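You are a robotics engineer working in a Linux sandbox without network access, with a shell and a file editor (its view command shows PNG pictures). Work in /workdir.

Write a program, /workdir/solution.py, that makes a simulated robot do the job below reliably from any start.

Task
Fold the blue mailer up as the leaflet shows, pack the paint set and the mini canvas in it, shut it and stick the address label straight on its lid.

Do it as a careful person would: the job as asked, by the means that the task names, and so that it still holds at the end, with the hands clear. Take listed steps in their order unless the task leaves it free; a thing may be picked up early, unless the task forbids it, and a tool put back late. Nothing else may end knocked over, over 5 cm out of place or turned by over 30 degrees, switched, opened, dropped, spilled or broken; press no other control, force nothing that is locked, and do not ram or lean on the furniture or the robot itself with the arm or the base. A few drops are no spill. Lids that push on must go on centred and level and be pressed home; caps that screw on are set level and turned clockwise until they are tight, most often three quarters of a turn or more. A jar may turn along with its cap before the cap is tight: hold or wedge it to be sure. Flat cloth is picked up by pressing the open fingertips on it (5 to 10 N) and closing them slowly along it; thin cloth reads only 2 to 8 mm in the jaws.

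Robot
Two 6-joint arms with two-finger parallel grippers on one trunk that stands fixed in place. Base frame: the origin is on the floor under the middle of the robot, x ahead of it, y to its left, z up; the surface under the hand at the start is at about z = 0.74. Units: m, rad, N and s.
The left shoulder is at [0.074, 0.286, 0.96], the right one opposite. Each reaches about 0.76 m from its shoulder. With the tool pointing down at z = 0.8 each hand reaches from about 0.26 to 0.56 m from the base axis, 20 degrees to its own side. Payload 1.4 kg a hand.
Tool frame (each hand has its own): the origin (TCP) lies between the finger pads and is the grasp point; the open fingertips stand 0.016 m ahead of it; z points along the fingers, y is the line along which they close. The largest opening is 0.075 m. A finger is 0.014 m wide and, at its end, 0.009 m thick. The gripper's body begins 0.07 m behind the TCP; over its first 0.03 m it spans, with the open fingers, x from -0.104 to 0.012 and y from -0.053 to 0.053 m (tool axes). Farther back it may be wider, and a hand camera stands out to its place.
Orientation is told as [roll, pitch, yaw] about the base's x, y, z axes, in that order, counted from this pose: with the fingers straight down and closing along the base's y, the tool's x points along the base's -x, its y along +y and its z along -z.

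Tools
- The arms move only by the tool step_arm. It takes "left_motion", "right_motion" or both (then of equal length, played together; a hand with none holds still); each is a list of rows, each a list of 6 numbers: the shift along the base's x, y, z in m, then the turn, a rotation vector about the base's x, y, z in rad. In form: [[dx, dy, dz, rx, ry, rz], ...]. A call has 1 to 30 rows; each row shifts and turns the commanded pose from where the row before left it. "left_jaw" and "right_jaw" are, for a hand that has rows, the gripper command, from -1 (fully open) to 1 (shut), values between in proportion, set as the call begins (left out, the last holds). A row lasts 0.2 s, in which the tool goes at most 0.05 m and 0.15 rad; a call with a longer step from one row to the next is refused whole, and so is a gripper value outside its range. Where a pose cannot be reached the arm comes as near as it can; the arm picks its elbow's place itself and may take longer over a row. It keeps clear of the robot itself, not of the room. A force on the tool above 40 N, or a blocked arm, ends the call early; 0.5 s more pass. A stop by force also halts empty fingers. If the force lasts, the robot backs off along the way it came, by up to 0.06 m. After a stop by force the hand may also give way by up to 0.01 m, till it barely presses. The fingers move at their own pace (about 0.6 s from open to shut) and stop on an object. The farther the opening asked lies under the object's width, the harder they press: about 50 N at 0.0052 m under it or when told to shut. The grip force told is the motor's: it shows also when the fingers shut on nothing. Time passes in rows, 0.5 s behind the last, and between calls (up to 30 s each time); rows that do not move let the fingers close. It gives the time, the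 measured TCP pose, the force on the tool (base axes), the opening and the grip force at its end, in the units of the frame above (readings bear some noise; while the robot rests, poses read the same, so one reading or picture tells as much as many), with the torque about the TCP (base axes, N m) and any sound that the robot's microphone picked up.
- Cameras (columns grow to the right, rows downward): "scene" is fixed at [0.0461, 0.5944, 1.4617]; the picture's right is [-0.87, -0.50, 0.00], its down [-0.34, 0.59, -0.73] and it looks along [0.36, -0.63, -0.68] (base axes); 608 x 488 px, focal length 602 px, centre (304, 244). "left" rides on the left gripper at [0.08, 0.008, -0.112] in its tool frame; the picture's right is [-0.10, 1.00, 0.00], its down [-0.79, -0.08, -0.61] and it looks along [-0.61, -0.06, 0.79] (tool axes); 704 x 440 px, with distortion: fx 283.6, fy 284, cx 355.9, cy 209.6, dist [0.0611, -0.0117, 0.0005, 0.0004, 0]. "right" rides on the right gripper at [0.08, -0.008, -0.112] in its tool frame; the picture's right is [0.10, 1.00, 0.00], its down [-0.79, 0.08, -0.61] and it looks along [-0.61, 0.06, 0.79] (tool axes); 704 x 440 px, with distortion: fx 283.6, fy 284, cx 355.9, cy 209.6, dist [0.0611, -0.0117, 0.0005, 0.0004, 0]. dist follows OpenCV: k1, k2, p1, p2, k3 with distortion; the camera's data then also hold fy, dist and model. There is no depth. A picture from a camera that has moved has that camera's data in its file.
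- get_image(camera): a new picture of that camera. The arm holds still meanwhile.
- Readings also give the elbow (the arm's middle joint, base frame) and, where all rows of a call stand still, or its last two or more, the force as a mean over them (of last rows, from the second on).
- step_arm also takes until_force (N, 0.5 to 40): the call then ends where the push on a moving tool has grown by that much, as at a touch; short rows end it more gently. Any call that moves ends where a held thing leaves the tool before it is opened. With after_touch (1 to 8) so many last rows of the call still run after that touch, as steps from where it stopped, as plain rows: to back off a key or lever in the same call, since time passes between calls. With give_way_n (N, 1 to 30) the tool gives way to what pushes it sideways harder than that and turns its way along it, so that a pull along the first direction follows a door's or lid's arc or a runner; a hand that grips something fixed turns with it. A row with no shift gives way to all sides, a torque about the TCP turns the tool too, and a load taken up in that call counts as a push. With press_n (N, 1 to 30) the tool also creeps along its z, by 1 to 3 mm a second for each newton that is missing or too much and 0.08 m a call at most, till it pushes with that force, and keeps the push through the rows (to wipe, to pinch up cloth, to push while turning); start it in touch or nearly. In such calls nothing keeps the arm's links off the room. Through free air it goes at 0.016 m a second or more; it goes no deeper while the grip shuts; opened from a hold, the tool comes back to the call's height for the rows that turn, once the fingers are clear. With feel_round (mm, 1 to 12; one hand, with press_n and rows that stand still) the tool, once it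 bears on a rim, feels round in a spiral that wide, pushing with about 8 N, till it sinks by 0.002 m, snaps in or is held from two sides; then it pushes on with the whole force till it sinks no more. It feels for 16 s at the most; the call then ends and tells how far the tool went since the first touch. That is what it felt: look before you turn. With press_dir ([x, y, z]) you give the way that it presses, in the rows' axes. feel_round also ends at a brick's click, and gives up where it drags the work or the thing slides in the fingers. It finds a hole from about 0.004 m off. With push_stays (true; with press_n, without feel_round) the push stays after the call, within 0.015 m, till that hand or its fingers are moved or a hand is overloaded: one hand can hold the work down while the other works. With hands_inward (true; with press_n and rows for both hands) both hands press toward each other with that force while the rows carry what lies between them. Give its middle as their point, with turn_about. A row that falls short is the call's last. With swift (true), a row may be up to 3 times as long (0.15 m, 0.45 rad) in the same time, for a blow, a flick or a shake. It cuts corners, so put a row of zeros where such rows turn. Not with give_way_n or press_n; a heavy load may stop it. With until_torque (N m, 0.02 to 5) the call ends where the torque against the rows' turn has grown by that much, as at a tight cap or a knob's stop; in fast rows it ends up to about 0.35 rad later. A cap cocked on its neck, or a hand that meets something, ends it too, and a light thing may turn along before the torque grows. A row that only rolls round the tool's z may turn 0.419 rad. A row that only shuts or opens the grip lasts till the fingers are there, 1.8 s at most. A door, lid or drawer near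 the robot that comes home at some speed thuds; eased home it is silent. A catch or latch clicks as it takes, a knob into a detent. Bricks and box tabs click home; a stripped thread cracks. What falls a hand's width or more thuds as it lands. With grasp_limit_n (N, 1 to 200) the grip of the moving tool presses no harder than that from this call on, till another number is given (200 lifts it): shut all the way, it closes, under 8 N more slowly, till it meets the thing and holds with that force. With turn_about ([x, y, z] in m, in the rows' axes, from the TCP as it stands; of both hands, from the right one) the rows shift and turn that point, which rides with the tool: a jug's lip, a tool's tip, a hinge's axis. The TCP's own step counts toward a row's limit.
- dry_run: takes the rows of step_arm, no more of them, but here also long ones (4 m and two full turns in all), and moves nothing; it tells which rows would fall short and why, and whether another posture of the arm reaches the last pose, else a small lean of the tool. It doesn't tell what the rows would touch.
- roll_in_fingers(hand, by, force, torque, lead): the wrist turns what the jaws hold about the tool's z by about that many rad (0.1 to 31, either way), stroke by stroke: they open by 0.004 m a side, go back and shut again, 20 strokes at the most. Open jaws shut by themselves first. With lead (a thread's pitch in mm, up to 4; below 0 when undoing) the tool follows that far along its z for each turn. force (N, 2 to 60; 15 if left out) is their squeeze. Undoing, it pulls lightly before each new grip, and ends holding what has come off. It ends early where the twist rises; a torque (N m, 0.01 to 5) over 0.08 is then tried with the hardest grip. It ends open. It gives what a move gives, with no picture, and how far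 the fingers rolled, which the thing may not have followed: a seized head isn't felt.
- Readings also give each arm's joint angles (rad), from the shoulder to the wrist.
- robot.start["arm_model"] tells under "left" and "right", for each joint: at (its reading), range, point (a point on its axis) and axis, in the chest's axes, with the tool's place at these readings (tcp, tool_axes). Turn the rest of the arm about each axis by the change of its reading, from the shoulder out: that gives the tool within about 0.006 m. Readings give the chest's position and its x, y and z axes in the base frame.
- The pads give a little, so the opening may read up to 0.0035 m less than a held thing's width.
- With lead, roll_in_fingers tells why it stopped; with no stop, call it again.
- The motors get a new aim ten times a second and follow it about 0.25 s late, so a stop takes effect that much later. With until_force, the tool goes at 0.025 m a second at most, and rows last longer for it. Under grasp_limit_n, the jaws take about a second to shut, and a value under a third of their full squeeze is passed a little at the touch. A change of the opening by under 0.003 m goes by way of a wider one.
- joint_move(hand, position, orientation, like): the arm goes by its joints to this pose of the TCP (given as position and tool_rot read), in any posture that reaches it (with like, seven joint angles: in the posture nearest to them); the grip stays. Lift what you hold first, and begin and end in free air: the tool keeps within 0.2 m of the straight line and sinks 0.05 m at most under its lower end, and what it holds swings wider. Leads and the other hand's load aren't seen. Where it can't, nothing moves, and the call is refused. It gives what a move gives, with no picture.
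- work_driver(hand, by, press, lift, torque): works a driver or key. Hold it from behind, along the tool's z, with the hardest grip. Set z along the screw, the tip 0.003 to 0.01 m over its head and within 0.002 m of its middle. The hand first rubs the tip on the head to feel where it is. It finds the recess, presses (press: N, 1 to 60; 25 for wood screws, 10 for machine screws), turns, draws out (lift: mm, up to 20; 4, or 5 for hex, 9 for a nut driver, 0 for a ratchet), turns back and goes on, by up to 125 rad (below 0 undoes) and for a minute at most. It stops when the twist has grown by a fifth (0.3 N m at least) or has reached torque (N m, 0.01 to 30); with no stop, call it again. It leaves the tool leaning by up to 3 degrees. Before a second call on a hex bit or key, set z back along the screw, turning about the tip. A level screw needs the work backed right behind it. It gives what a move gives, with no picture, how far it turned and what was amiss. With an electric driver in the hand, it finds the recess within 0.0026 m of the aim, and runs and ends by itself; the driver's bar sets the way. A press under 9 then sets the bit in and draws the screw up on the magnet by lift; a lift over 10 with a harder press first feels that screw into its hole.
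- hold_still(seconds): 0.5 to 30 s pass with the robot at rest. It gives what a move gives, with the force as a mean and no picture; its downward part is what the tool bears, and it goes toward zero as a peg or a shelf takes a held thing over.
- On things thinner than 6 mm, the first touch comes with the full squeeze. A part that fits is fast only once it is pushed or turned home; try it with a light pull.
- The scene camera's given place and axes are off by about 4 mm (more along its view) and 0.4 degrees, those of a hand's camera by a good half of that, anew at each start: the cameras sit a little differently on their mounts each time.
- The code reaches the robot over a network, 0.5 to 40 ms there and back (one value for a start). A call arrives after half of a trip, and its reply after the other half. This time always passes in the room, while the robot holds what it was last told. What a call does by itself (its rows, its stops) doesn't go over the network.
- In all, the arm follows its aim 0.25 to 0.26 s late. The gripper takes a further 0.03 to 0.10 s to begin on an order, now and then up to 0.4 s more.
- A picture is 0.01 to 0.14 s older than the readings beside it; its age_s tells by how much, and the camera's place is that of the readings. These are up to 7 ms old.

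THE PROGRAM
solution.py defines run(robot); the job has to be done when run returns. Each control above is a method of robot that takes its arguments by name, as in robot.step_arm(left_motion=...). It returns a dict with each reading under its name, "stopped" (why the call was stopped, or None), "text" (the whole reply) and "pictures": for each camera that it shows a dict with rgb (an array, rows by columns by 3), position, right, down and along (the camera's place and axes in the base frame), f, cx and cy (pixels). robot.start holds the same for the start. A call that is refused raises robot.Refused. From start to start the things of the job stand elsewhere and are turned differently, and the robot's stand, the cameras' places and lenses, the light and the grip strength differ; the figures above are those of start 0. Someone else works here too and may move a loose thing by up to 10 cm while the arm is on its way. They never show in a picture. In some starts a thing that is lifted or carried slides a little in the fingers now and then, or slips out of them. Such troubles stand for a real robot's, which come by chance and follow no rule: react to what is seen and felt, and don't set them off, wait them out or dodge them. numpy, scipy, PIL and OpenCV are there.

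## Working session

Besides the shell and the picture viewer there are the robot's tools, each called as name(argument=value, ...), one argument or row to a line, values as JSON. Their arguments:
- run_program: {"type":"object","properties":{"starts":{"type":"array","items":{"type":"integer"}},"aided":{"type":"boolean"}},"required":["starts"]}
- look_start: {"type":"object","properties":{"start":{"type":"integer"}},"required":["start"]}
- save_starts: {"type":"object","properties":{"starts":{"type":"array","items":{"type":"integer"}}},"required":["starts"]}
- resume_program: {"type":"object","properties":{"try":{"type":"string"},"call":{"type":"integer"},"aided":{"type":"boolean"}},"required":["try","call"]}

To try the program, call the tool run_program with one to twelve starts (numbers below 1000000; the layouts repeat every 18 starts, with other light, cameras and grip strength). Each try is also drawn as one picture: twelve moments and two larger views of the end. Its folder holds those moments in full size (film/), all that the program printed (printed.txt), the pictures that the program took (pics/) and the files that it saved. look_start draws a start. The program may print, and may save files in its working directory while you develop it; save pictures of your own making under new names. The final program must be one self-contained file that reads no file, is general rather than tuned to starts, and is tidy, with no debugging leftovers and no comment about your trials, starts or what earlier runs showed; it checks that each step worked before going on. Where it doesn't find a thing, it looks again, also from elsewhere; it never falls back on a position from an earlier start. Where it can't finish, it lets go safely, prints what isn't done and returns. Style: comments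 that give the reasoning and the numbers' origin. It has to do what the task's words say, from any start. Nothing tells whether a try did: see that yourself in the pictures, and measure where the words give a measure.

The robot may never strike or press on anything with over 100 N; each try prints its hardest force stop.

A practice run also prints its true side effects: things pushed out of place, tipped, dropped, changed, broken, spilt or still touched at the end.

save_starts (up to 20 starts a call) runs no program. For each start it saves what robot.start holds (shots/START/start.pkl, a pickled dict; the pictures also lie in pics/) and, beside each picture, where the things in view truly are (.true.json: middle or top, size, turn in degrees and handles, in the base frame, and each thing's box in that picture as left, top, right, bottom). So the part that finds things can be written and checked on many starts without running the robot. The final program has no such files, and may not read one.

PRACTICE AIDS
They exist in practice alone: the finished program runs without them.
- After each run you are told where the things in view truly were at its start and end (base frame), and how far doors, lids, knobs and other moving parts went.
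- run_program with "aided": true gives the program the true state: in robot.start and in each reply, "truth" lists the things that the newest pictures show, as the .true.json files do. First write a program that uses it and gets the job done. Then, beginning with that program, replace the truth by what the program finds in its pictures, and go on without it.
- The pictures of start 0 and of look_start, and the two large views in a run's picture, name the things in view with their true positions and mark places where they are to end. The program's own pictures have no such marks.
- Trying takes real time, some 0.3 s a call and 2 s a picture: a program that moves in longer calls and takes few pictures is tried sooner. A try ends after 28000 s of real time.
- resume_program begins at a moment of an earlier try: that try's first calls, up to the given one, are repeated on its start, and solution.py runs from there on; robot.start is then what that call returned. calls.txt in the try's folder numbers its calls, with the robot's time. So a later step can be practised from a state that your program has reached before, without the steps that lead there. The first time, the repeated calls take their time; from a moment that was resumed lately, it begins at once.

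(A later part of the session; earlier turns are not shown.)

```bash
cd /workdir; cat src/kin.py src/see.py src/hand.py src/arm.py
```

```text
import itertools
import math
import time

import cv2
import numpy as np
from scipy import ndimage, sparse
from scipy.sparse.csgraph import dijkstra
from scipy.spatial import ConvexHull, cKDTree
from scipy.spatial.distance import cdist
from scipy.spatial.transform import Rotation

EX, EY, EZ = np.eye(3)
HANDS = ("left", "right")
TABLE = 0.740
DOWN = np.diag([-1.0, 1.0, -1.0])   # tool axes (columns) at tool_rot = 0


def unit(v):
    v = np.asarray(v, float)
    return v / np.linalg.norm(v)


def cross(a, b):
    """np.cross for one pair, many times faster."""
    return np.array([a[1] * b[2] - a[2] * b[1], a[2] * b[0] - a[0] * b[2], a[0] * b[1] - a[1] * b[0]])


def dot(a, b):
    return (a * b).sum(-1)


def rot(vec):
    """Rotation matrix of a rotation vector."""
    return cv2.Rodrigues(np.asarray(vec, float))[0]


def rotvec(matrix):
    return Rotation.from_matrix(matrix).as_rotvec()


def wrap(angle):
    return (angle + np.pi) % (2 * np.pi) - np.pi


def pose(position=(0, 0, 0), axes=None):
    T = np.eye(4)
    T[:3, 3] = position
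    if axes is not None:
        T[:3, :3] = axes
    return T


def inv(T):
    return pose(-T[:3, :3].T @ T[:3, 3], T[:3, :3].T)


def apply(T, points):
    return np.asarray(points, float) @ T[:3, :3].T + T[:3, 3]


def turn_about(point, axis, angle):
    R = rot(np.asarray(axis, float) * angle)
    return pose(point - R @ point, R)


def between(A, B, s):
    """The pose a share s of the way from A to B."""
    turn = rotvec(B[:3, :3] @ A[:3, :3].T)
    return pose(A[:3, 3] + s * (B[:3, 3] - A[:3, 3]), rot(s * turn) @ A[:3, :3])


def shifted(T, shift):
    return pose(T[:3, 3] + shift, T[:3, :3])


def nudged(T, step):
    """T moved by a shift and a rotation vector in its own axes."""
    return T @ pose(step[:3], rot(step[3:]))


def on_table(x, y, yaw):
    return pose([x, y, TABLE], rot(yaw * EZ))


def yaw_of(T):
    return math.atan2(T[1, 0], T[0, 0])


def least_squares(errors, x, step, scale=None, rounds=4):
    """Gauss-Newton from x. Errors far beyond scale count little. Gives x, its errors and its information."""
    x = np.array(x, float)
    for _ in range(rounds):
        e = errors(x)
        J = np.array([(errors(x + d) - e) / step for d in step * np.eye(len(x))]).T
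        change = np.zeros(len(x))
        for k in range(1 if scale is None else 4):
            weight = np.ones(len(e)) if k == 0 else 1 / (1 + ((e + J @ change) / scale) ** 2)
            information = (J.T * weight) @ J + 1e-9 * np.eye(len(x))
            change = -np.linalg.solve(information, (J.T * weight) @ e)
        x += change
    return x, errors(x), information


def read_pose(reply, hand):
    R = Rotation.from_euler("xyz", reply[hand + "_tool_rot"]).as_matrix() @ DOWN
    return pose(reply[hand + "_position"], R)


class Kinematics:
    """One arm, from robot.start["arm_model"]; the unused third joint is left out."""
    JOINTS = [0, 1, 3, 4, 5, 6]
    # From the model: where the last two axes cross (tool axes), and the three links in the arm's plane.
    WRIST = np.array([-0.044, 0.0, -0.1663])
    UPPER_ARM, FOREARM, WRIST_LINK = 0.264, 0.2523, 0.074

    def __init__(self, start, hand):
        m = start["arm_model"][hand]
        chest = np.asarray(start["chest position"], float)
        self.at = np.array(m["at"])[self.JOINTS]
        self.range = np.array(m["range"])[self.JOINTS]
        self.points = np.array(m["point"])[self.JOINTS] + chest
        self.axes = np.array([unit(m["axis"][j]) for j in self.JOINTS])
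        R = np.array(m["tool_axes"], float).T
        self.tool = pose(m["tcp"] + chest, Rotation.from_matrix(R).as_matrix())
        self.zero, _, outward = self.layout(self.tool)
        self.sense = np.sign([self.axes[0, 2], 1, 1, 1, self.axes[4] @ outward, self.axes[5] @ R[:, 2]])

    def forward(self, q):
        """Tool pose, and a point on and the direction of each joint's axis."""
        T, points, axes = np.eye(4), [], []
        for p, a, d in zip(self.points, self.axes, q - self.at):
            points.append(apply(T, p))
            axes.append(T[:3, :3] @ a)
            T = T @ turn_about(p, a, d)
        return T @ self.tool, np.array(points), np.array(axes)

    def jacobian(self, q):
        T, points, axes = self.forward(q)
        return T, np.vstack([np.cross(axes, T[:3, 3] - points).T, axes.T])

    def layout(self, T):
        """The arm for tool poses, elbow up: its bends (NaN if too far), its joints' places, the fifth axis."""
        x, z = T[..., :3, 0], T[..., :3, 2]
        wrist = T[..., :3, :3] @ self.WRIST + T[..., :3, 3]
        away = wrist - self.points[0]
        heading = np.arctan2(away[..., 1], away[..., 0])
        radial = np.stack([np.cos(heading), np.sin(heading), 0 * heading], -1)
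        normal = np.cross(EZ, radial)
        outward = np.cross(z, normal)
        outward /= np.linalg.norm(outward, axis=-1, keepdims=True) + 1e-12
        pitch_joint = wrist + self.WRIST_LINK * np.cross(outward, normal)
        span = pitch_joint - self.points[0] - 0.02 * radial - 0.041 * EZ
        length, rise = np.linalg.norm(span, axis=-1), np.arctan2(span[..., 2], dot(span, radial))
        a, b = self.UPPER_ARM, self.FOREARM
        length = np.where((length < a + b) & (length > a - b), length, np.nan)
        upper = rise + np.arccos((length ** 2 + a ** 2 - b ** 2) / (2 * length * a))
        fore = rise - np.arccos((length ** 2 + b ** 2 - a ** 2) / (2 * length * b))
        pitch = np.arctan2(outward[..., 2], dot(outward, radial))
        roll = np.arctan2(dot(np.cross(x, outward), z), -dot(x, outward))
        bends = np.stack([heading, -upper, upper - fore, fore - pitch, np.arcsin(dot(z, normal)), roll], -1)
        elbow = pitch_joint - b * np.nan_to_num(np.cos(fore)[..., None] * radial + np.sin(fore)[..., None] * EZ)
        return bends, (wrist, pitch_joint, elbow), outward

    def posture(self, T):
        """Joint angles for tool poses; the ranges aren't enforced."""
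        return self.at + self.sense * (self.layout(T)[0] - self.zero)

    def margin(self, q):
        """Distance of the nearest joint from its end (rad); below 0 is out of range."""
        # A nearly straight elbow can't be steered, so its range counts as shorter.
        ends = np.minimum(q - self.range[:, 0], self.range[:, 1] - q).min(-1)
        return np.nan_to_num(np.minimum(ends, q[..., 2] - 0.3), nan=-1)

    def shape(self, T, hand):
        """Balls that cover the hand, the wrist's motors and the forearm."""
        _, (wrist, pitch_joint, elbow), outward = self.layout(T)
        centres = [wrist + 0.064 * outward] + [pitch_joint + s * (elbow - pitch_joint) for s in np.linspace(0, 1, 6)]
        centres = np.stack(centres, -2)
        # The radii include the margin that the robot keeps between its arms.
        radii = np.broadcast_to(np.c_[[0.042, 0.045] + [0.036] * 5], centres.shape[:-1] + (1,))
        return np.concatenate([placed(T, hand), np.concatenate([centres, radii], -1)], -2)


class Camera:
    """A picture with its lens, and the pose (columns: right, down, along) it was taken from."""

    def __init__(self, picture):
        self.rgb = np.asarray(picture["rgb"])
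        self.f = np.array([picture["f"], picture.get("fy", picture["f"])])
        # The given centre counts from the picture's corner, numpy from the first pixel's middle.
        self.centre = np.array([picture["cx"], picture["cy"]]) - 0.5
        self.dist = np.array(picture.get("dist", np.zeros(5)), float)
        axes = np.array([picture["right"], picture["down"], picture["along"]], float).T
        self.T = pose(picture["position"], Rotation.from_matrix(axes).as_matrix())
        self.given, self.arm = self.T, None
        f = self.rgb.astype(np.float32)
        self.blue = (f[..., 2] - f[..., 0]) / (f[..., 2] + f[..., 0] + 20)
        self.chroma = f[..., 2] - f[..., 0]

    def project(self, points, T=None):
        T = self.T if T is None else T
        p = (np.asarray(points, float) - T[:3, 3]) @ T[:3, :3]
        z = np.maximum(p[..., 2], 1e-3)
        x, y = p[..., 0] / z, p[..., 1] / z
        k1, k2, p1, p2, k3 = self.dist
        r2 = np.minimum(x * x + y * y, 3.0)   # the polynomial holds inside the picture only
        g = 1 + r2 * (k1 + r2 * (k2 + r2 * k3))
        out = np.stack([x * g + 2 * p1 * x * y + p2 * (r2 + 2 * x * x),
                        y * g + p1 * (r2 + 2 * y * y) + 2 * p2 * x * y], -1)
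        return out * self.f + self.centre

    def rays(self, pixels):
        K = np.array([[self.f[0], 0, self.centre[0]], [0, self.f[1], self.centre[1]], [0, 0, 1]])
        p = cv2.undistortPoints(np.asarray(pixels, float).reshape(-1, 1, 2), K, self.dist).reshape(-1, 2)
        return np.c_[p, np.ones(len(p))] @ self.T[:3, :3].T

    def on_plane(self, pixels, z):
        d = self.rays(pixels)
        return self.T[:3, 3] + d * ((z - self.T[2, 3]) / d[:, 2])[:, None]

    def inside(self, pixels, border=2):
        h, w = self.rgb.shape[:2]
        return ((pixels[..., 0] > border) & (pixels[..., 0] < w - 1 - border)
                & (pixels[..., 1] > border) & (pixels[..., 1] < h - 1 - border))


def sample(image, pixels):
    p = np.asarray(pixels, np.float32)
    flat = p.reshape(-1, p.shape[-2], 2) if p.ndim > 2 else p[None]
    out = cv2.remap(image, flat[..., 0], flat[..., 1], cv2.INTER_LINEAR, borderMode=cv2.BORDER_REPLICATE)
    return out.reshape(p.shape[:-1] + image.shape[2:])


TIP = 0.0135   # from the TCP to where the fingertips touch


def tool(tip, along, across):
    """The tool pose that has its fingertips at tip, points along one direction and closes across another."""
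    z = unit(along)
    y = unit(across - z * (np.asarray(across, float) @ z))
    return pose(np.asarray(tip, float) - TIP * z, np.c_[np.cross(y, z), y, z])


def tip_of(T):
    return apply(T, [0, 0, TIP])


def with_tip(tip, axes):
    return pose(np.asarray(tip, float) - TIP * axes[:, 2], axes)


def hand_shape(opening):
    """Balls (x, y, z, radius) that cover the fingers, the gripper's body, the wrist and the camera; tool axes."""
    # A finger is a triangle, flat on the tool's +x side and sloping away on the other: x, z and its thickness.
    edge = [(0.005, TIP - 0.002, 0.004), (-0.004, TIP - 0.002, 0.004), (-0.053, -0.039, 0.016),
            (-0.083, -0.048, 0.02), (-0.083, -0.06, 0.02), (0.005, -0.06, 0.02)]
    rim = np.vstack([np.linspace(a, b, n, endpoint=False)
                     for a, b, n in zip(edge, edge[1:] + edge[:1], (1, 7, 2, 1, 4, 7))])
    fingers = [(x, side * (opening / 2 + 0.002 + out * thick), z, 0.002)
               for x, z, thick in rim for side in (-1, 1) for out in (0, 1)]
    body = [(*p, 0.007) for p in itertools.product(np.linspace(-0.086, 0, 5), np.linspace(-0.045, 0.045, 6),
                                                   (-0.068, -0.09))]
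    wrist = [(-0.046, 0, z, 0.03) for z in (-0.115, -0.14, -0.165)]
    stalk = [(x, 0, -0.128, 0.007) for x in np.arange(-0.01, 0.08, 0.015)]
    return np.array(fingers + body + wrist + stalk + [(0.088, 0, -0.121, 0.017)])


SHUT_HAND = hand_shape(0.0)
AJAR_HAND = hand_shape(0.03)
OPEN_HAND = hand_shape(0.075)


def outermost(hand, count):
    """Some of the balls, far apart: enough to keep a hand off large things."""
    picked = [len(hand) - 1]
    while len(picked) < count:
        picked.append(cdist(hand[:, :3], hand[picked, :3]).min(1).argmax())
    return picked


OUTERMOST = outermost(OPEN_HAND, 40)


def upper(hand, beyond):
    """The hand without its fingertips."""
    return hand[hand[:, 2] < TIP - beyond]


def placed(T, balls):
    """Balls carried to one pose or to many."""
    centres = balls[:, :3] @ np.swapaxes(T[..., :3, :3], -1, -2) + T[..., None, :3, 3]
    return np.concatenate([centres, np.broadcast_to(balls[:, 3:], centres.shape[:-1] + (1,))], -1)


def box_distance(points, T, half):
    """Distance of each point from a box; below 0 inside."""
    d = np.abs(apply(inv(T), points)) - half
    return np.linalg.norm(np.maximum(d, 0), axis=-1) + np.minimum(d.max(-1), 0)


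def gap_to_box(balls, T, half):
    return (box_distance(balls[..., :3], T, half) - balls[..., 3]).min(-1)


def gap_between(a, b):
    return (cdist(a[:, :3], b[:, :3]) - a[:, 3:] - b[:, 3]).min()


# The shelf that the arms stand on, with the margin that the robot keeps from it.
PLATE = pose([0.0, 0.0, 0.826]), np.array([0.166, 0.43, 0.034])


# The four long edges of the shut fingers, up to 0.04 m from their tips.
FINGER_EDGES = np.array([(x, side * (0.0072 + 0.19 * d), TIP - d) for d in np.arange(0, 0.04, 0.001)
                         for x in (0.0055, -0.007 - 0.9 * max(0, d - 0.002)) for side in (-1, 1)])


class Trouble(Exception):
    """A step that didn't work."""


class Arm:
    """One arm: its readings, its command, and the calibration that turns readings into true poses."""
    # Calibration: joint offsets, sag per N m of weight, shift and tilt of the shoulder, camera mount.
    SPREAD = np.r_[np.radians([2, 2, 2, 3, 2, 2]), np.radians([0.001, 0.06, 0.1, 0.25, 0.25, 0.5]),
                   0.015, 0.008, 0.008, np.radians([0.3, 0.7]), [0.002] * 3, np.radians([0.25] * 3)]
    USUAL = np.r_[np.zeros(6), np.radians([0, 0.02, 0.03, 0.45, 0.4, 0.5]), np.zeros(11)]
    STIFFNESS = np.array([150, 250, 120, 20, 10, 12.0])   # N m a radian, from pressing on the table

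    def __init__(self, start, hand):
        self.hand = hand
        self.side = 1 if hand == "left" else -1
        self.kin = Kinematics(start, hand)
        self.fix = self.USUAL.copy()
        self.command = read_pose(start, hand)
        self.read(start)
        self.mount = inv(self.reading) @ Camera(start["pictures"][hand]).T
        self.aim = self.now()

    def read(self, reply):
        self.reading = read_pose(reply, self.hand)
        self.q = np.array(reply[self.hand + "_joint angles"])[Kinematics.JOINTS]
        self.opening = reply[self.hand + "_opening"]
        self.squeeze = reply[self.hand + "_gripper_force"]
        self.force = np.array(reply.get(self.hand + "_mean force", reply[self.hand + "_ft_force"]))

    def weight(self, q):
        """The tool's pose by the readings and the torque of the arm's own weight at each joint."""
        T, p, a = self.kin.forward(q)
        # Rough masses: their scale is absorbed by the fitted sag.
        masses = np.array([0, 1.4, 1.0, 0.45, 0.4, 0.7])
        centres = np.array([p[0], (p[1] + p[2]) / 2, (p[2] + p[3]) / 2, p[4], p[5], apply(T, [-0.04, 0, -0.09])])
        beyond = np.cumsum(masses[::-1])[::-1]
        moment = np.cumsum((masses[:, None] * centres)[::-1], 0)[::-1] - beyond[:, None] * p
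        return T, 9.81 * (moment[:, 0] * a[:, 1] - moment[:, 1] * a[:, 0])

    def correction(self, q, fix=None, weight=None):
        """The true tool pose is this times the pose that is read at q."""
        fix = self.fix if fix is None else fix
        T, torque = self.weight(q) if weight is None else weight
        bent = self.kin.forward(q + fix[:6] + fix[6:12] * torque)[0]
        shoulder = self.kin.points[0]
        tilt = rot([fix[15], fix[16], 0])
        return pose(shoulder - tilt @ shoulder + fix[12:15], tilt) @ bent @ inv(T)

    def lens(self, fix=None):
        fix = self.fix if fix is None else fix
        return self.mount @ pose(fix[17:20], rot(fix[20:23]))

    def now(self):
        return self.correction(self.q) @ self.reading

    def solve(self, target):
        """The command and the joint angles that give a true pose."""
        command, q = target, self.q
        for _ in range(3):
            command = inv(self.correction(q)) @ target
            found = self.kin.posture(command)
            q = q if np.isnan(found).any() else found
        return command, found

    def loaded(self, T, force, at=None, torque=0):
        """Where to aim so that the hand stands at T while it pushes at a point (its tips) and twists so hard."""
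        q = self.solve(T)[1]
        if np.isnan(q).any():
            return T
        free, J = self.kin.jacobian(q)
        wrench = np.r_[force, cross((tip_of(T) if at is None else at) - T[:3, 3], force) + torque]
        bent = self.kin.forward(q + J.T @ wrench / self.STIFFNESS)[0]
        return pose(T[:3, 3] + bent[:3, 3] - free[:3, 3], bent[:3, :3] @ free[:3, :3].T @ T[:3, :3])

    def room(self, T, hand=SHUT_HAND):
        """How far a pose is from the joints' ends (0.1 m for a radian) and from the robot's body."""
        margin = self.kin.margin(self.kin.posture(T))
        return np.minimum(0.1 * margin, gap_to_box(self.kin.shape(T, hand), *PLATE))


class Rig:
    """Both arms, moved along lists of true poses."""

    def __init__(self, robot):
        self.robot = robot
        self.arms = {h: Arm(robot.start, h) for h in HANDS}
        self.left, self.right = self.arms["left"], self.arms["right"]
        self.reply = robot.start

    def take(self, reply):
        self.reply = reply
        for arm in self.arms.values():
            arm.read(reply)
        return reply

    def play(self, paths, jaws=None, **options):
        """Each path is a list of true poses, one a row. Returns why it stopped, or None."""
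        count = max(len(p) for p in paths.values())
        rows, commands = {}, {}
        for arm, path in paths.items():
            last = arm.command
            rows[arm], commands[arm] = [], []
            for target in list(path) + [path[-1]] * (count - len(path)):
                command, found = arm.solve(target)
                if arm.kin.margin(found) < -0.02:
                    raise Trouble(f"the {arm.hand} hand can't reach {np.round(target[:3, 3], 3)} {found}")
                rows[arm].append(np.r_[command[:3, 3] - last[:3, 3],
                                       rotvec(command[:3, :3] @ last[:3, :3].T)].tolist())
                commands[arm].append(command)
                last = command
        for first in range(0, count, 30):
            arguments = {arm.hand + "_motion": r[first:first + 30] for arm, r in rows.items()}
            arguments.update({arm.hand + "_jaw": jaw(w) for arm, w in (jaws or {}).items()})
            reply = self.take(self.robot.step_arm(**arguments, **options))
            last = min(first + 30, count) - 1
            for arm, path in paths.items():
                arm.command, arm.aim = commands[arm][last], path[min(last, len(path) - 1)]
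            if reply["stopped"]:
                for arm in paths:
                    arm.command, arm.aim = arm.reading, arm.now()
                return reply["stopped"]
            if "out of reach" in reply["text"]:
                raise Trouble(next(l for l in reply["text"].splitlines() if "out of reach" in l))
        return None

    def move(self, goals, speed=0.2, jaws=None, **options):
        """Straight through each hand's list of poses; both hands keep in step."""
        goals = {a: g if isinstance(g, list) else [g] for a, g in goals.items()}
        paths = {arm: [] for arm in goals}
        last = {arm: arm.aim for arm in goals}
        for k in range(max(len(g) for g in goals.values())):
            ends = {arm: g[min(k, len(g) - 1)] for arm, g in goals.items()}
            count = max(1, math.ceil(max(rows_between(last[arm], ends[arm], speed) for arm in goals)))
            for arm in goals:
                paths[arm] += [between(last[arm], ends[arm], (i + 1) / count) for i in range(count)]
            last = ends
        return self.play(paths, jaws, **options)

    def swing(self, goals, jaws=None):
        """Through free air by the joints, which keeps the wrists inside their ranges."""
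        paths = {}
        for arm, target in goals.items():
            start, end = arm.kin.posture(arm.aim), arm.kin.posture(target)
            if arm.kin.margin(end) < 0:
                raise Trouble(f"the {arm.hand} hand can't reach {np.round(target[:3, 3], 3)}")
            start = arm.q if np.isnan(start).any() else start
            fine = [arm.kin.forward(q)[0] for q in np.linspace(start, end, 9)]
            offset = arm.aim @ inv(fine[0])
            fine = [between(offset @ T, T, k / 8) for k, T in enumerate(fine)]
            # The joints' own way may sag between its ends.
            low = [apply(T, OPEN_HAND[:, :3])[:, 2].min() for T in fine]
            fine = [shifted(T, max(0, min(low[0], low[-1]) - z) * EZ) for T, z in zip(fine, low)]
            count = math.ceil(8 * max(rows_between(A, B, 0.25) for A, B in zip(fine, fine[1:])) + 0.01)
            paths[arm] = [between(fine[min(int(s), 7)], fine[min(int(s), 7) + 1], s - min(int(s), 7))
                          for s in np.linspace(0, 8, count + 1)[1:]]
        return self.play(paths, jaws)

    def grip(self, widths, **options):
        return self.play({arm: [arm.aim] * 3 for arm in widths}, widths, **options)

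    def anchor(self, arm):
        """Opening from a hold resets the command to some place near by; this makes it known again. Free air only."""
        angles = Rotation.from_matrix(arm.command[:3, :3] @ DOWN).as_euler("xyz")
        self.take(self.robot.joint_move(hand=arm.hand, position=arm.command[:3, 3].tolist(),
                                        orientation=angles.tolist(), like=np.insert(arm.q, 2, 0).tolist()))

    def look(self, name):
        """A picture with the calibrated pose of its camera."""
        camera = Camera(self.robot.get_image(camera=name)["pictures"][name])
        if name in self.arms:
            arm = self.arms[name]
            camera.arm, camera.q, camera.reading = arm, arm.q, arm.reading
            camera.T = arm.now() @ arm.lens()
        return camera


def jaw(width):
    return float(np.clip(1 - 2 * width / 0.075, -1, 1))


def rows_between(A, B, speed):
    """Rows from A to B; a row lasts 0.2 s and may hold 0.05 m and 0.15 rad."""
    shift = np.linalg.norm(B[:3, 3] - A[:3, 3])
    turn = np.linalg.norm(rotvec(B[:3, :3] @ A[:3, :3].T))
    return max(shift / min(0.2 * speed, 0.045), turn / min(0.135, 2 * speed))
```

```bash
cd /workdir; cat src/mailer.py src/plan.py
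```

```text
def box_corners(u0, u1, v0, v1):
    return [(u0, v0), (u1, v0), (u1, v1), (u0, v1)]


def make_panels():
    """name: (parent, a point on the crease, the way from the crease into the panel, outline), on the flat blank (m).

    The sizes were measured on pictures of the blank. A name's second part is the side: 1 right, -1 left.
    """
    tuck = [(73.6, 203), (73.7, 235), (71, 243), (66.3, 249.3), (59.6, 253.5), (52, 255.3)]
    front = [(85, -49), (85, -108.2), (10, -108.2), (7, -101)]
    table = {"floor": (None, (0, 0), (0, 1), box_corners(-88.4, 88.4, -49, 49)),
             "front": ("floor", (0, -49), (0, -1), [(-u, v) for u, v in front] + [(0, -98)] + front[::-1]),
             "back": ("floor", (0, 49), (0, 1), box_corners(-85, 85, 49, 108.2)),
             "lid": ("back", (0, 108.2), (0, 1), box_corners(-78.5, 78.5, 108.2, 203)),
             "tuck": ("lid", (0, 203), (0, 1), tuck + [(-u, v) for u, v in tuck[::-1]])}
    ear = [(85, 52), (128, 52), (131, 55), (131, 89.8), (105.6, 104.4), (85, 105.6)]
    wing = [(77, 109.5), (90, 113.2), (103, 121.2), (116, 134.3), (128, 150), (128, 177.4), (77, 196)]
    for s in (1, -1):
        sides = {"front ear": ("front", 85, [(u, -v) for u, v in ear[::-1]]),
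                 "back ear": ("back", 85, ear),
                 "wing": ("lid", 77, wing),
                 "outer": ("floor", 88.4, box_corners(88.4, 147.3, -50.3, 50.3)),
                 "top": (("outer", s), 147.3, box_corners(147.3, 154.1, -46, 46)),
                 "inner": (("top", s), 154.1, [(154.1, -46), (212, -43), (212, 43), (154.1, 46)])}
        for name, (parent, crease, outline) in sides.items():
            table[name, s] = (parent, (s * crease, 0), (s, 0), [(s * u, v) for u, v in outline[::s]])
    return {name: (parent, np.array([*at, 500 * CARD]) / 1000, np.array([*way, 0.0]), np.array(outline) / 1000)
            for name, (parent, at, way, outline) in table.items()}


def hull_sides(outline):
    corners = outline[ConvexHull(outline).vertices]
    along = np.roll(corners, -1, 0) - corners
    normals = np.c_[along[:, 1], -along[:, 0]] / np.linalg.norm(along, axis=1)[:, None]
    return normals, dot(normals, corners)


def along_outline(outline, step):
    points = [np.linspace(a, b, int(np.linalg.norm(b - a) / step) + 1, endpoint=False)
              for a, b in zip(outline, np.roll(outline, -1, 0))]
    return np.pad(np.vstack(points), ((0, 0), (0, 1)), constant_values=CARD / 2)


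PANELS = make_panels()
SIDES = {name: hull_sides(panel[3]) for name, panel in PANELS.items()}
EDGES = {name: along_outline(panel[3], 0.025) for name, panel in PANELS.items()}


class Mailer:
    """Where the floor lies and how far each crease is folded (degrees; 0 flat, 90 as in the shut box)."""

    def __init__(self, T, angles=None):
        self.T = T
        self.angles = {name: 0.0 for name in PANELS} | (angles or {})
        self.frames = {"floor": T}

    def folded(self, angles):
        return Mailer(self.T, self.angles | angles)

    def moved(self, T):
        return Mailer(T, self.angles)

    def frame(self, name):
        """The pose that takes a panel's points from the flat blank to where they are now."""
        if name not in self.frames:
            parent, at, way, _ = PANELS[name]
            self.frames[name] = self.frame(parent) @ turn_about(at, cross(way, EZ), math.radians(self.angles[name]))
        return self.frames[name]

    def at(self, name, u, v, w=1.5):
        """A point given in mm on the flat blank; w is 0 on the outer face and 3 on the inner."""
        return apply(self.frame(name), np.array([u, v, w]) / 1000)

    def way(self, name, u, v, w):
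        return self.frame(name)[:3, :3] @ unit([u, v, w])

    def crease(self, name, along=0):
        """A frame on a panel's crease, fixed to its parent: x outward, y along the crease, z to the inner face."""
        parent, at, way, outline = PANELS[name]
        side = cross(EZ, way)
        return self.frame(parent) @ pose(at + along / 1000 * np.abs(side), np.c_[way, side, EZ])

    def gap(self, balls, skip=()):
        """The distance between some balls and the panels; a little short off their corners."""
        gaps = []
        for name in PANELS:
            if name not in skip:
                p = apply(inv(self.frame(name)), balls[..., :3])
                normals, offsets = SIDES[name]
                beside = np.maximum((p[..., :2] @ normals.T - offsets).max(-1), 0)
                gaps.append((np.hypot(beside, p[..., 2] - CARD / 2) - CARD / 2 - balls[..., 3]).min(-1))
        return np.min(gaps, 0)

    def rims(self):
        """Points along the edges of all panels, as balls."""
        points = np.vstack([apply(self.frame(name), EDGES[name]) for name in PANELS])
        return np.c_[points, np.zeros(len(points))]

    def touching(self, name, u, v, axes, face=-1):
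        """The tool pose with the shut fingers at (u, v) and just on a panel's outer (-1) or inner (1) face."""
        F = self.frame(name)
        T = with_tip(self.at(name, u, v, 1.5 + 1.5 * face), axes)
        p = apply(inv(F) @ T, FINGER_EDGES)
        outline = PANELS[name][3]
        over = ((p[:, :2] >= outline.min(0)) & (p[:, :2] <= outline.max(0))).all(1)
        depth = (CARD / 2 - face * (p[over, 2] - CARD / 2)).max()
        return shifted(T, face * depth * F[:3, 2])

    def grasping(self, name, u, v, flip, tilt=0):
        """The tool pose with the jaws across a panel, coming over its free edge, tilted in the panel's plane."""
        F = self.frame(name)[:3, :3]
        return tool(self.at(name, u, v), -F @ rot(math.radians(tilt) * EZ) @ PANELS[name][2], flip * F[:, 2])

    def leaning(self, toward, lean, facing):
        """Tool axes: the fingers' flat side faces one way, then the wrist leans toward another (degrees from u)."""
        axis = rot(math.radians(toward) * EZ) @ EY
        return self.T[:3, :3] @ rot(math.radians(lean) * axis) @ rot(math.radians(facing - 180) * EZ) @ DOWN


def crease_moment(length, angle, most=0):
    """What a crease pushes back with (N m) at this angle, when it has been folded that far or to most before."""
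    # Measured: the card keeps 0.565 of every degree beyond 13, and springs with 3 N m a radian and metre.
    return 3.0 * length * math.radians(angle - 0.565 * max(0, max(angle, most) - 13))


class Room:
    """The table and how far each point above it is from the things that stand there."""
    CELL = 0.007
    CORNER = np.array([0.0, -0.77, TABLE])
    SHAPE, LEVELS = (130, 220), 80

    def __init__(self, heights, table):
        self.heights, self.table = heights, table
        points = self.cells()[:, :, None] + (np.arange(self.LEVELS) * self.CELL)[:, None] * EZ
        plate = box_distance(points, *PLATE)
        # What else each kind of thing must keep off: a hand that works alone has the other arm parked beside it.
        # The shelf's size includes the margin that the robot keeps with its hands, which the card doesn't need.
        self.robot = {"card": plate + 0.012, "hand": plate} | {
            hand: np.minimum(plate, box_distance(points, pose([0.19, -side * 0.41, 1.17]), [0.18, 0.085, 0.21]))
            for hand, side in zip(HANDS, (1, -1))}
        self.set_things([])

    @classmethod
    def cells(cls):
        return np.dstack([*(np.indices(cls.SHAPE) * cls.CELL + cls.CORNER[:2, None, None]), np.full(cls.SHAPE, TABLE)])

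    def set_things(self, boxes):
        """Adds loose things, each a pose and its half sizes, to what stands fixed."""
        heights = self.heights.copy()
        for T, half in boxes:
            under = (np.abs(apply(inv(T), self.cells()))[..., :2] < half[:2]).all(-1)
            heights[under] = np.maximum(heights[under], T[2, 3] + half[2] - TABLE)
        free = (np.arange(self.LEVELS) + 0.5) * self.CELL > heights[..., None]
        field = (ndimage.distance_transform_edt(free) - 0.5) * self.CELL
        self.fields = {kind: np.minimum(field, near).astype(np.float32).ravel() for kind, near in self.robot.items()}

    def index(self, points, axis):
        cell = ((points[..., axis] - self.CORNER[axis]) / self.CELL + 0.5).astype(np.int32)
        return np.clip(cell, 0, (*self.SHAPE, self.LEVELS)[axis] - 1)

    def gap(self, balls, kind="hand"):
        flat = (self.index(balls, 0) * self.SHAPE[1] + self.index(balls, 1)) * self.LEVELS + self.index(balls, 2)
        return (self.fields[kind][flat] - balls[..., 3]).min(-1)

    def bears(self, points):
        return self.table[self.index(points, 0), self.index(points, 1)].all(-1)


# A clearance of GOOD covers what the arms' calibration and their sag leave open; under TIGHT nothing is tried.
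GOOD, TIGHT = 0.014, 0.005


class Way:
    """One hand's part in a step: key poses in the mailer's frame, the first of them in free air."""

    def __init__(self, poses, shape, cost=0.0, **how):
        self.poses, self.shape, self.cost = np.array(poses), shape, cost
        self.__dict__.update(how)

    def clearance(self, arm, stations, room, alone):
        T = stations[:, None] @ self.poses
        gap = np.full(len(stations), 1.0)
        for k in range(len(self.poses)):
            ok = gap > TIGHT
            gap[ok] = np.minimum(gap[ok], 0.1 * arm.kin.margin(arm.kin.posture(T[ok, k])))
        for k in range(len(self.poses)):
            ok = gap > TIGHT
            balls = arm.kin.shape(T[ok, k], self.shape[OUTERMOST])
            gap[ok] = np.minimum(gap[ok], room.gap(balls, arm.hand if alone else "hand"))
        return gap


class Step:
    """Something to be done to the mailer. It offers ways for the working hand and for one that holds."""
    name = ""
    support = [(0, 0)]   # places on the blank (mm) that need the table under them

    def ways(self, m):
        raise NotImplementedError

    def holds(self, m):
        return None

    def states(self, m):
        return [m]


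class Choice:
    """The best way of doing a step, for each of many places of the mailer (stations)."""

    def __init__(self, step, bench, stations):
        self.step, self.stations = step, stations
        m, room = bench.mailer.moved(np.eye(4)), bench.room
        self.arms = list(bench.rig.arms.values())
        self.ways, self.holds = step.ways(m), step.holds(m)
        self.space = np.where(room.bears(placed(stations, np.pad(step.support, ((0, 0), (0, 2))) / 1000)), 1.0, -1.0)
        for state in step.states(m):
            # The card may come nearer to things than a hand may: where it lies is known better.
            self.space = np.minimum(self.space, mailer_gap(state, stations, room) + 0.008)
        self.work = self.values(self.ways, self.space > TIGHT, room, self.holds is None)
        self.value = self.work.max((0, 1))
        if self.holds is not None:
            self.hold = self.values(self.holds, self.value > TIGHT, room, False)
            self.value = np.minimum(self.work.max(1), self.hold.max(1)[::-1]).max(0)

    def values(self, ways, wanted, room, alone):
        """Clearance less cost, by arm, way and station."""
        out = np.full((2, max(1, len(ways)), len(wanted)), -1.0)
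        for (a, arm), (w, way) in itertools.product(enumerate(self.arms), enumerate(ways)):
            gap = np.minimum(way.clearance(arm, self.stations[wanted], room, alone), self.space[wanted])
            out[a, w, wanted] = np.minimum(gap, 2 * GOOD) - way.cost
        return out

    def best(self, k):
        """At one station: the value, the working arm and its way, the holding arm and its way."""
        best = (-1.0, None, None, None, None)
        S = self.stations[k]
        for flat in np.argsort(-self.work[..., k], None)[:12]:
            a, w = np.unravel_index(flat, self.work.shape[:2])
            value = self.work[a, w, k]
            if value <= max(best[0], TIGHT):
                break
            arm, way, other = self.arms[a], self.ways[w], self.arms[1 - a]
            if self.holds is None:
                return value, arm, way, None, None
            swept = cKDTree(arm.kin.shape(S @ way.poses, way.shape)[:, :-7, :3].reshape(-1, 3))
            wrist = arm.kin.shape(S @ way.poses, way.shape)
            wrist = wrist[wrist[..., 3] > 0.01]
            for h in np.argsort(-self.hold[1 - a, :, k])[:40]:
                if self.hold[1 - a, h, k] <= max(best[0], TIGHT):
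                    break
                balls = other.kin.shape(S @ self.holds[h].poses[-1], SHUT_HAND)
                apart = min((swept.query(balls[:, :3])[0] - balls[:, 3]).min() - 0.007, gap_between(wrist, balls))
                both = min(value, self.hold[1 - a, h, k], apart)
                if both > best[0]:
                    best = (both, arm, way, other, self.holds[h])
        return best


def mailer_gap(m, stations, room):
    """How far the mailer is from the things on the table, and from the robot, at each station."""
    gaps, rims = [], m.rims()
    for part in np.array_split(stations, len(stations) // 2000 + 1):
        gaps.append(room.gap(placed(part, rims), "card"))
    return np.concatenate(gaps)


def handles(m):
    """Grasps on standing flaps by which the mailer can be slid about."""
    spots = [("front", u, -84) for u in (-35, 35)] + [("tuck", 0, 232)]
    spots += [(("inner", s), s * 188, 0) for s in (1, -1)] + [(("wing", s), s * 104, 160) for s in (1, -1)]
    ways = []
    spots = [(name, u, v) for name, u, v in spots if m.frame(PANELS[name][0])[2, 2] > 0.98 and 55 < m.angles[name] < 110]
    for (name, u, v), flip, tilt in itertools.product(spots, (1, -1), (0, -20, 20) if len(spots) < 4 else (0,)):
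        if True:
            G = m.grasping(name, u, v, flip, tilt)
            poses = [shifted(G, -0.055 * G[:3, 2]), G]
            if m.gap(placed(np.array(poses), AJAR_HAND), [name]).min() > 0.005:
                ways.append(Way(poses, AJAR_HAND, abs(tilt) * 1e-4, name=name, spot=(u, v), flip=flip, tilt=tilt))
    return ways


class Routes:
    """The stations that the mailer can be slid to, with what it takes to get there."""
    STEP = (0.015, 0.015, math.radians(7.5))
    REGRASP = 25   # as costly as so many steps

    def __init__(self, bench):
        m, room = bench.mailer.moved(np.eye(4)), bench.room
        here = np.r_[bench.mailer.T[:2, 3], yaw_of(bench.mailer.T)]
        spans = [np.arange(min(0, round((low - at) / step)), max(0, round((high - at) / step)) + 1)
                 for at, step, low, high in zip(here, self.STEP, (0.2, -0.34), (0.54, 0.22))] + [np.arange(48)]
        index = np.stack(np.meshgrid(*spans, indexing="ij"), -1)
        places = here + index.reshape(-1, 3) * self.STEP
        stations = np.array([on_table(0, 0, yaw) for yaw in places[:48, 2]])[index[..., 2].ravel()]
        stations[:, :2, 3] = places[:, :2]
        first = np.flatnonzero(~index.reshape(-1, 3).any(1))[0]
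        gap = mailer_gap(m, stations, room)
        middle = placed(stations, np.array([[0, 0.02, 0, 0], [0, 0.06, 0, 0]]))
        free = (gap >= min(0.004, gap[first])) & room.bears(middle)
        free[first] = True
        number = np.where(free, np.cumsum(free) - 1, -1).reshape(index.shape[:3])
        self.stations, self.gap, self.first, n = stations[free], gap[free], number.ravel()[first], free.sum()
        self.grasps = [(arm, way) for arm in bench.rig.arms.values() for way in handles(m)]
        # One layer of the graph for the mailer let go, and one for each grasp.
        padded = np.pad(number, ((1, 1), (1, 1), (0, 0)), constant_values=-1)
        steps = [(np.roll(padded, d, (0, 1, 2))[1:-1, 1:-1][number >= 0], np.linalg.norm(d))
                 for d in itertools.product((-1, 0, 1), repeat=3) if d > (0, 0, 0)]
        near = np.clip(1 - self.gap / 0.015, 0, 2) * 6
        edges = [(np.zeros(0, int),) * 3]
        for layer, (arm, way) in enumerate(self.grasps, 1):
            reach = way.clearance(arm, self.stations, room, True)
            ok = reach > 0.01
            a = np.flatnonzero(ok)
            edges.append((a, a + layer * n, self.REGRASP * (0.5 + 100 * way.cost) + 0 * a))
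            for b, length in steps:
                a = np.flatnonzero(ok & (b >= 0) & ok[b])
                edges.append((a + layer * n, b[a] + layer * n, length * (1 + near[a] + near[b[a]])))
        a, b, cost = map(np.concatenate, zip(*edges))
        graph = sparse.csr_matrix((cost, (a, b)), shape=(n * (len(self.grasps) + 1),) * 2)
        cost, self.before = dijkstra(graph, False, self.first, True)
        self.cost = cost[:n]

    def first_stroke(self, goal):
        """The grasp and the stations of the first part of the way to a station, and whether that is all of it."""
        nodes, n = [goal], len(self.stations)
        while nodes[-1] != self.first:
            nodes.append(self.before[nodes[-1]])
        stroke = list(itertools.takewhile(lambda node: node >= n, nodes[-2::-1]))
        return self.grasps[stroke[0] // n - 1], self.stations[np.array(stroke) % n], len(stroke) == len(nodes) - 2
```

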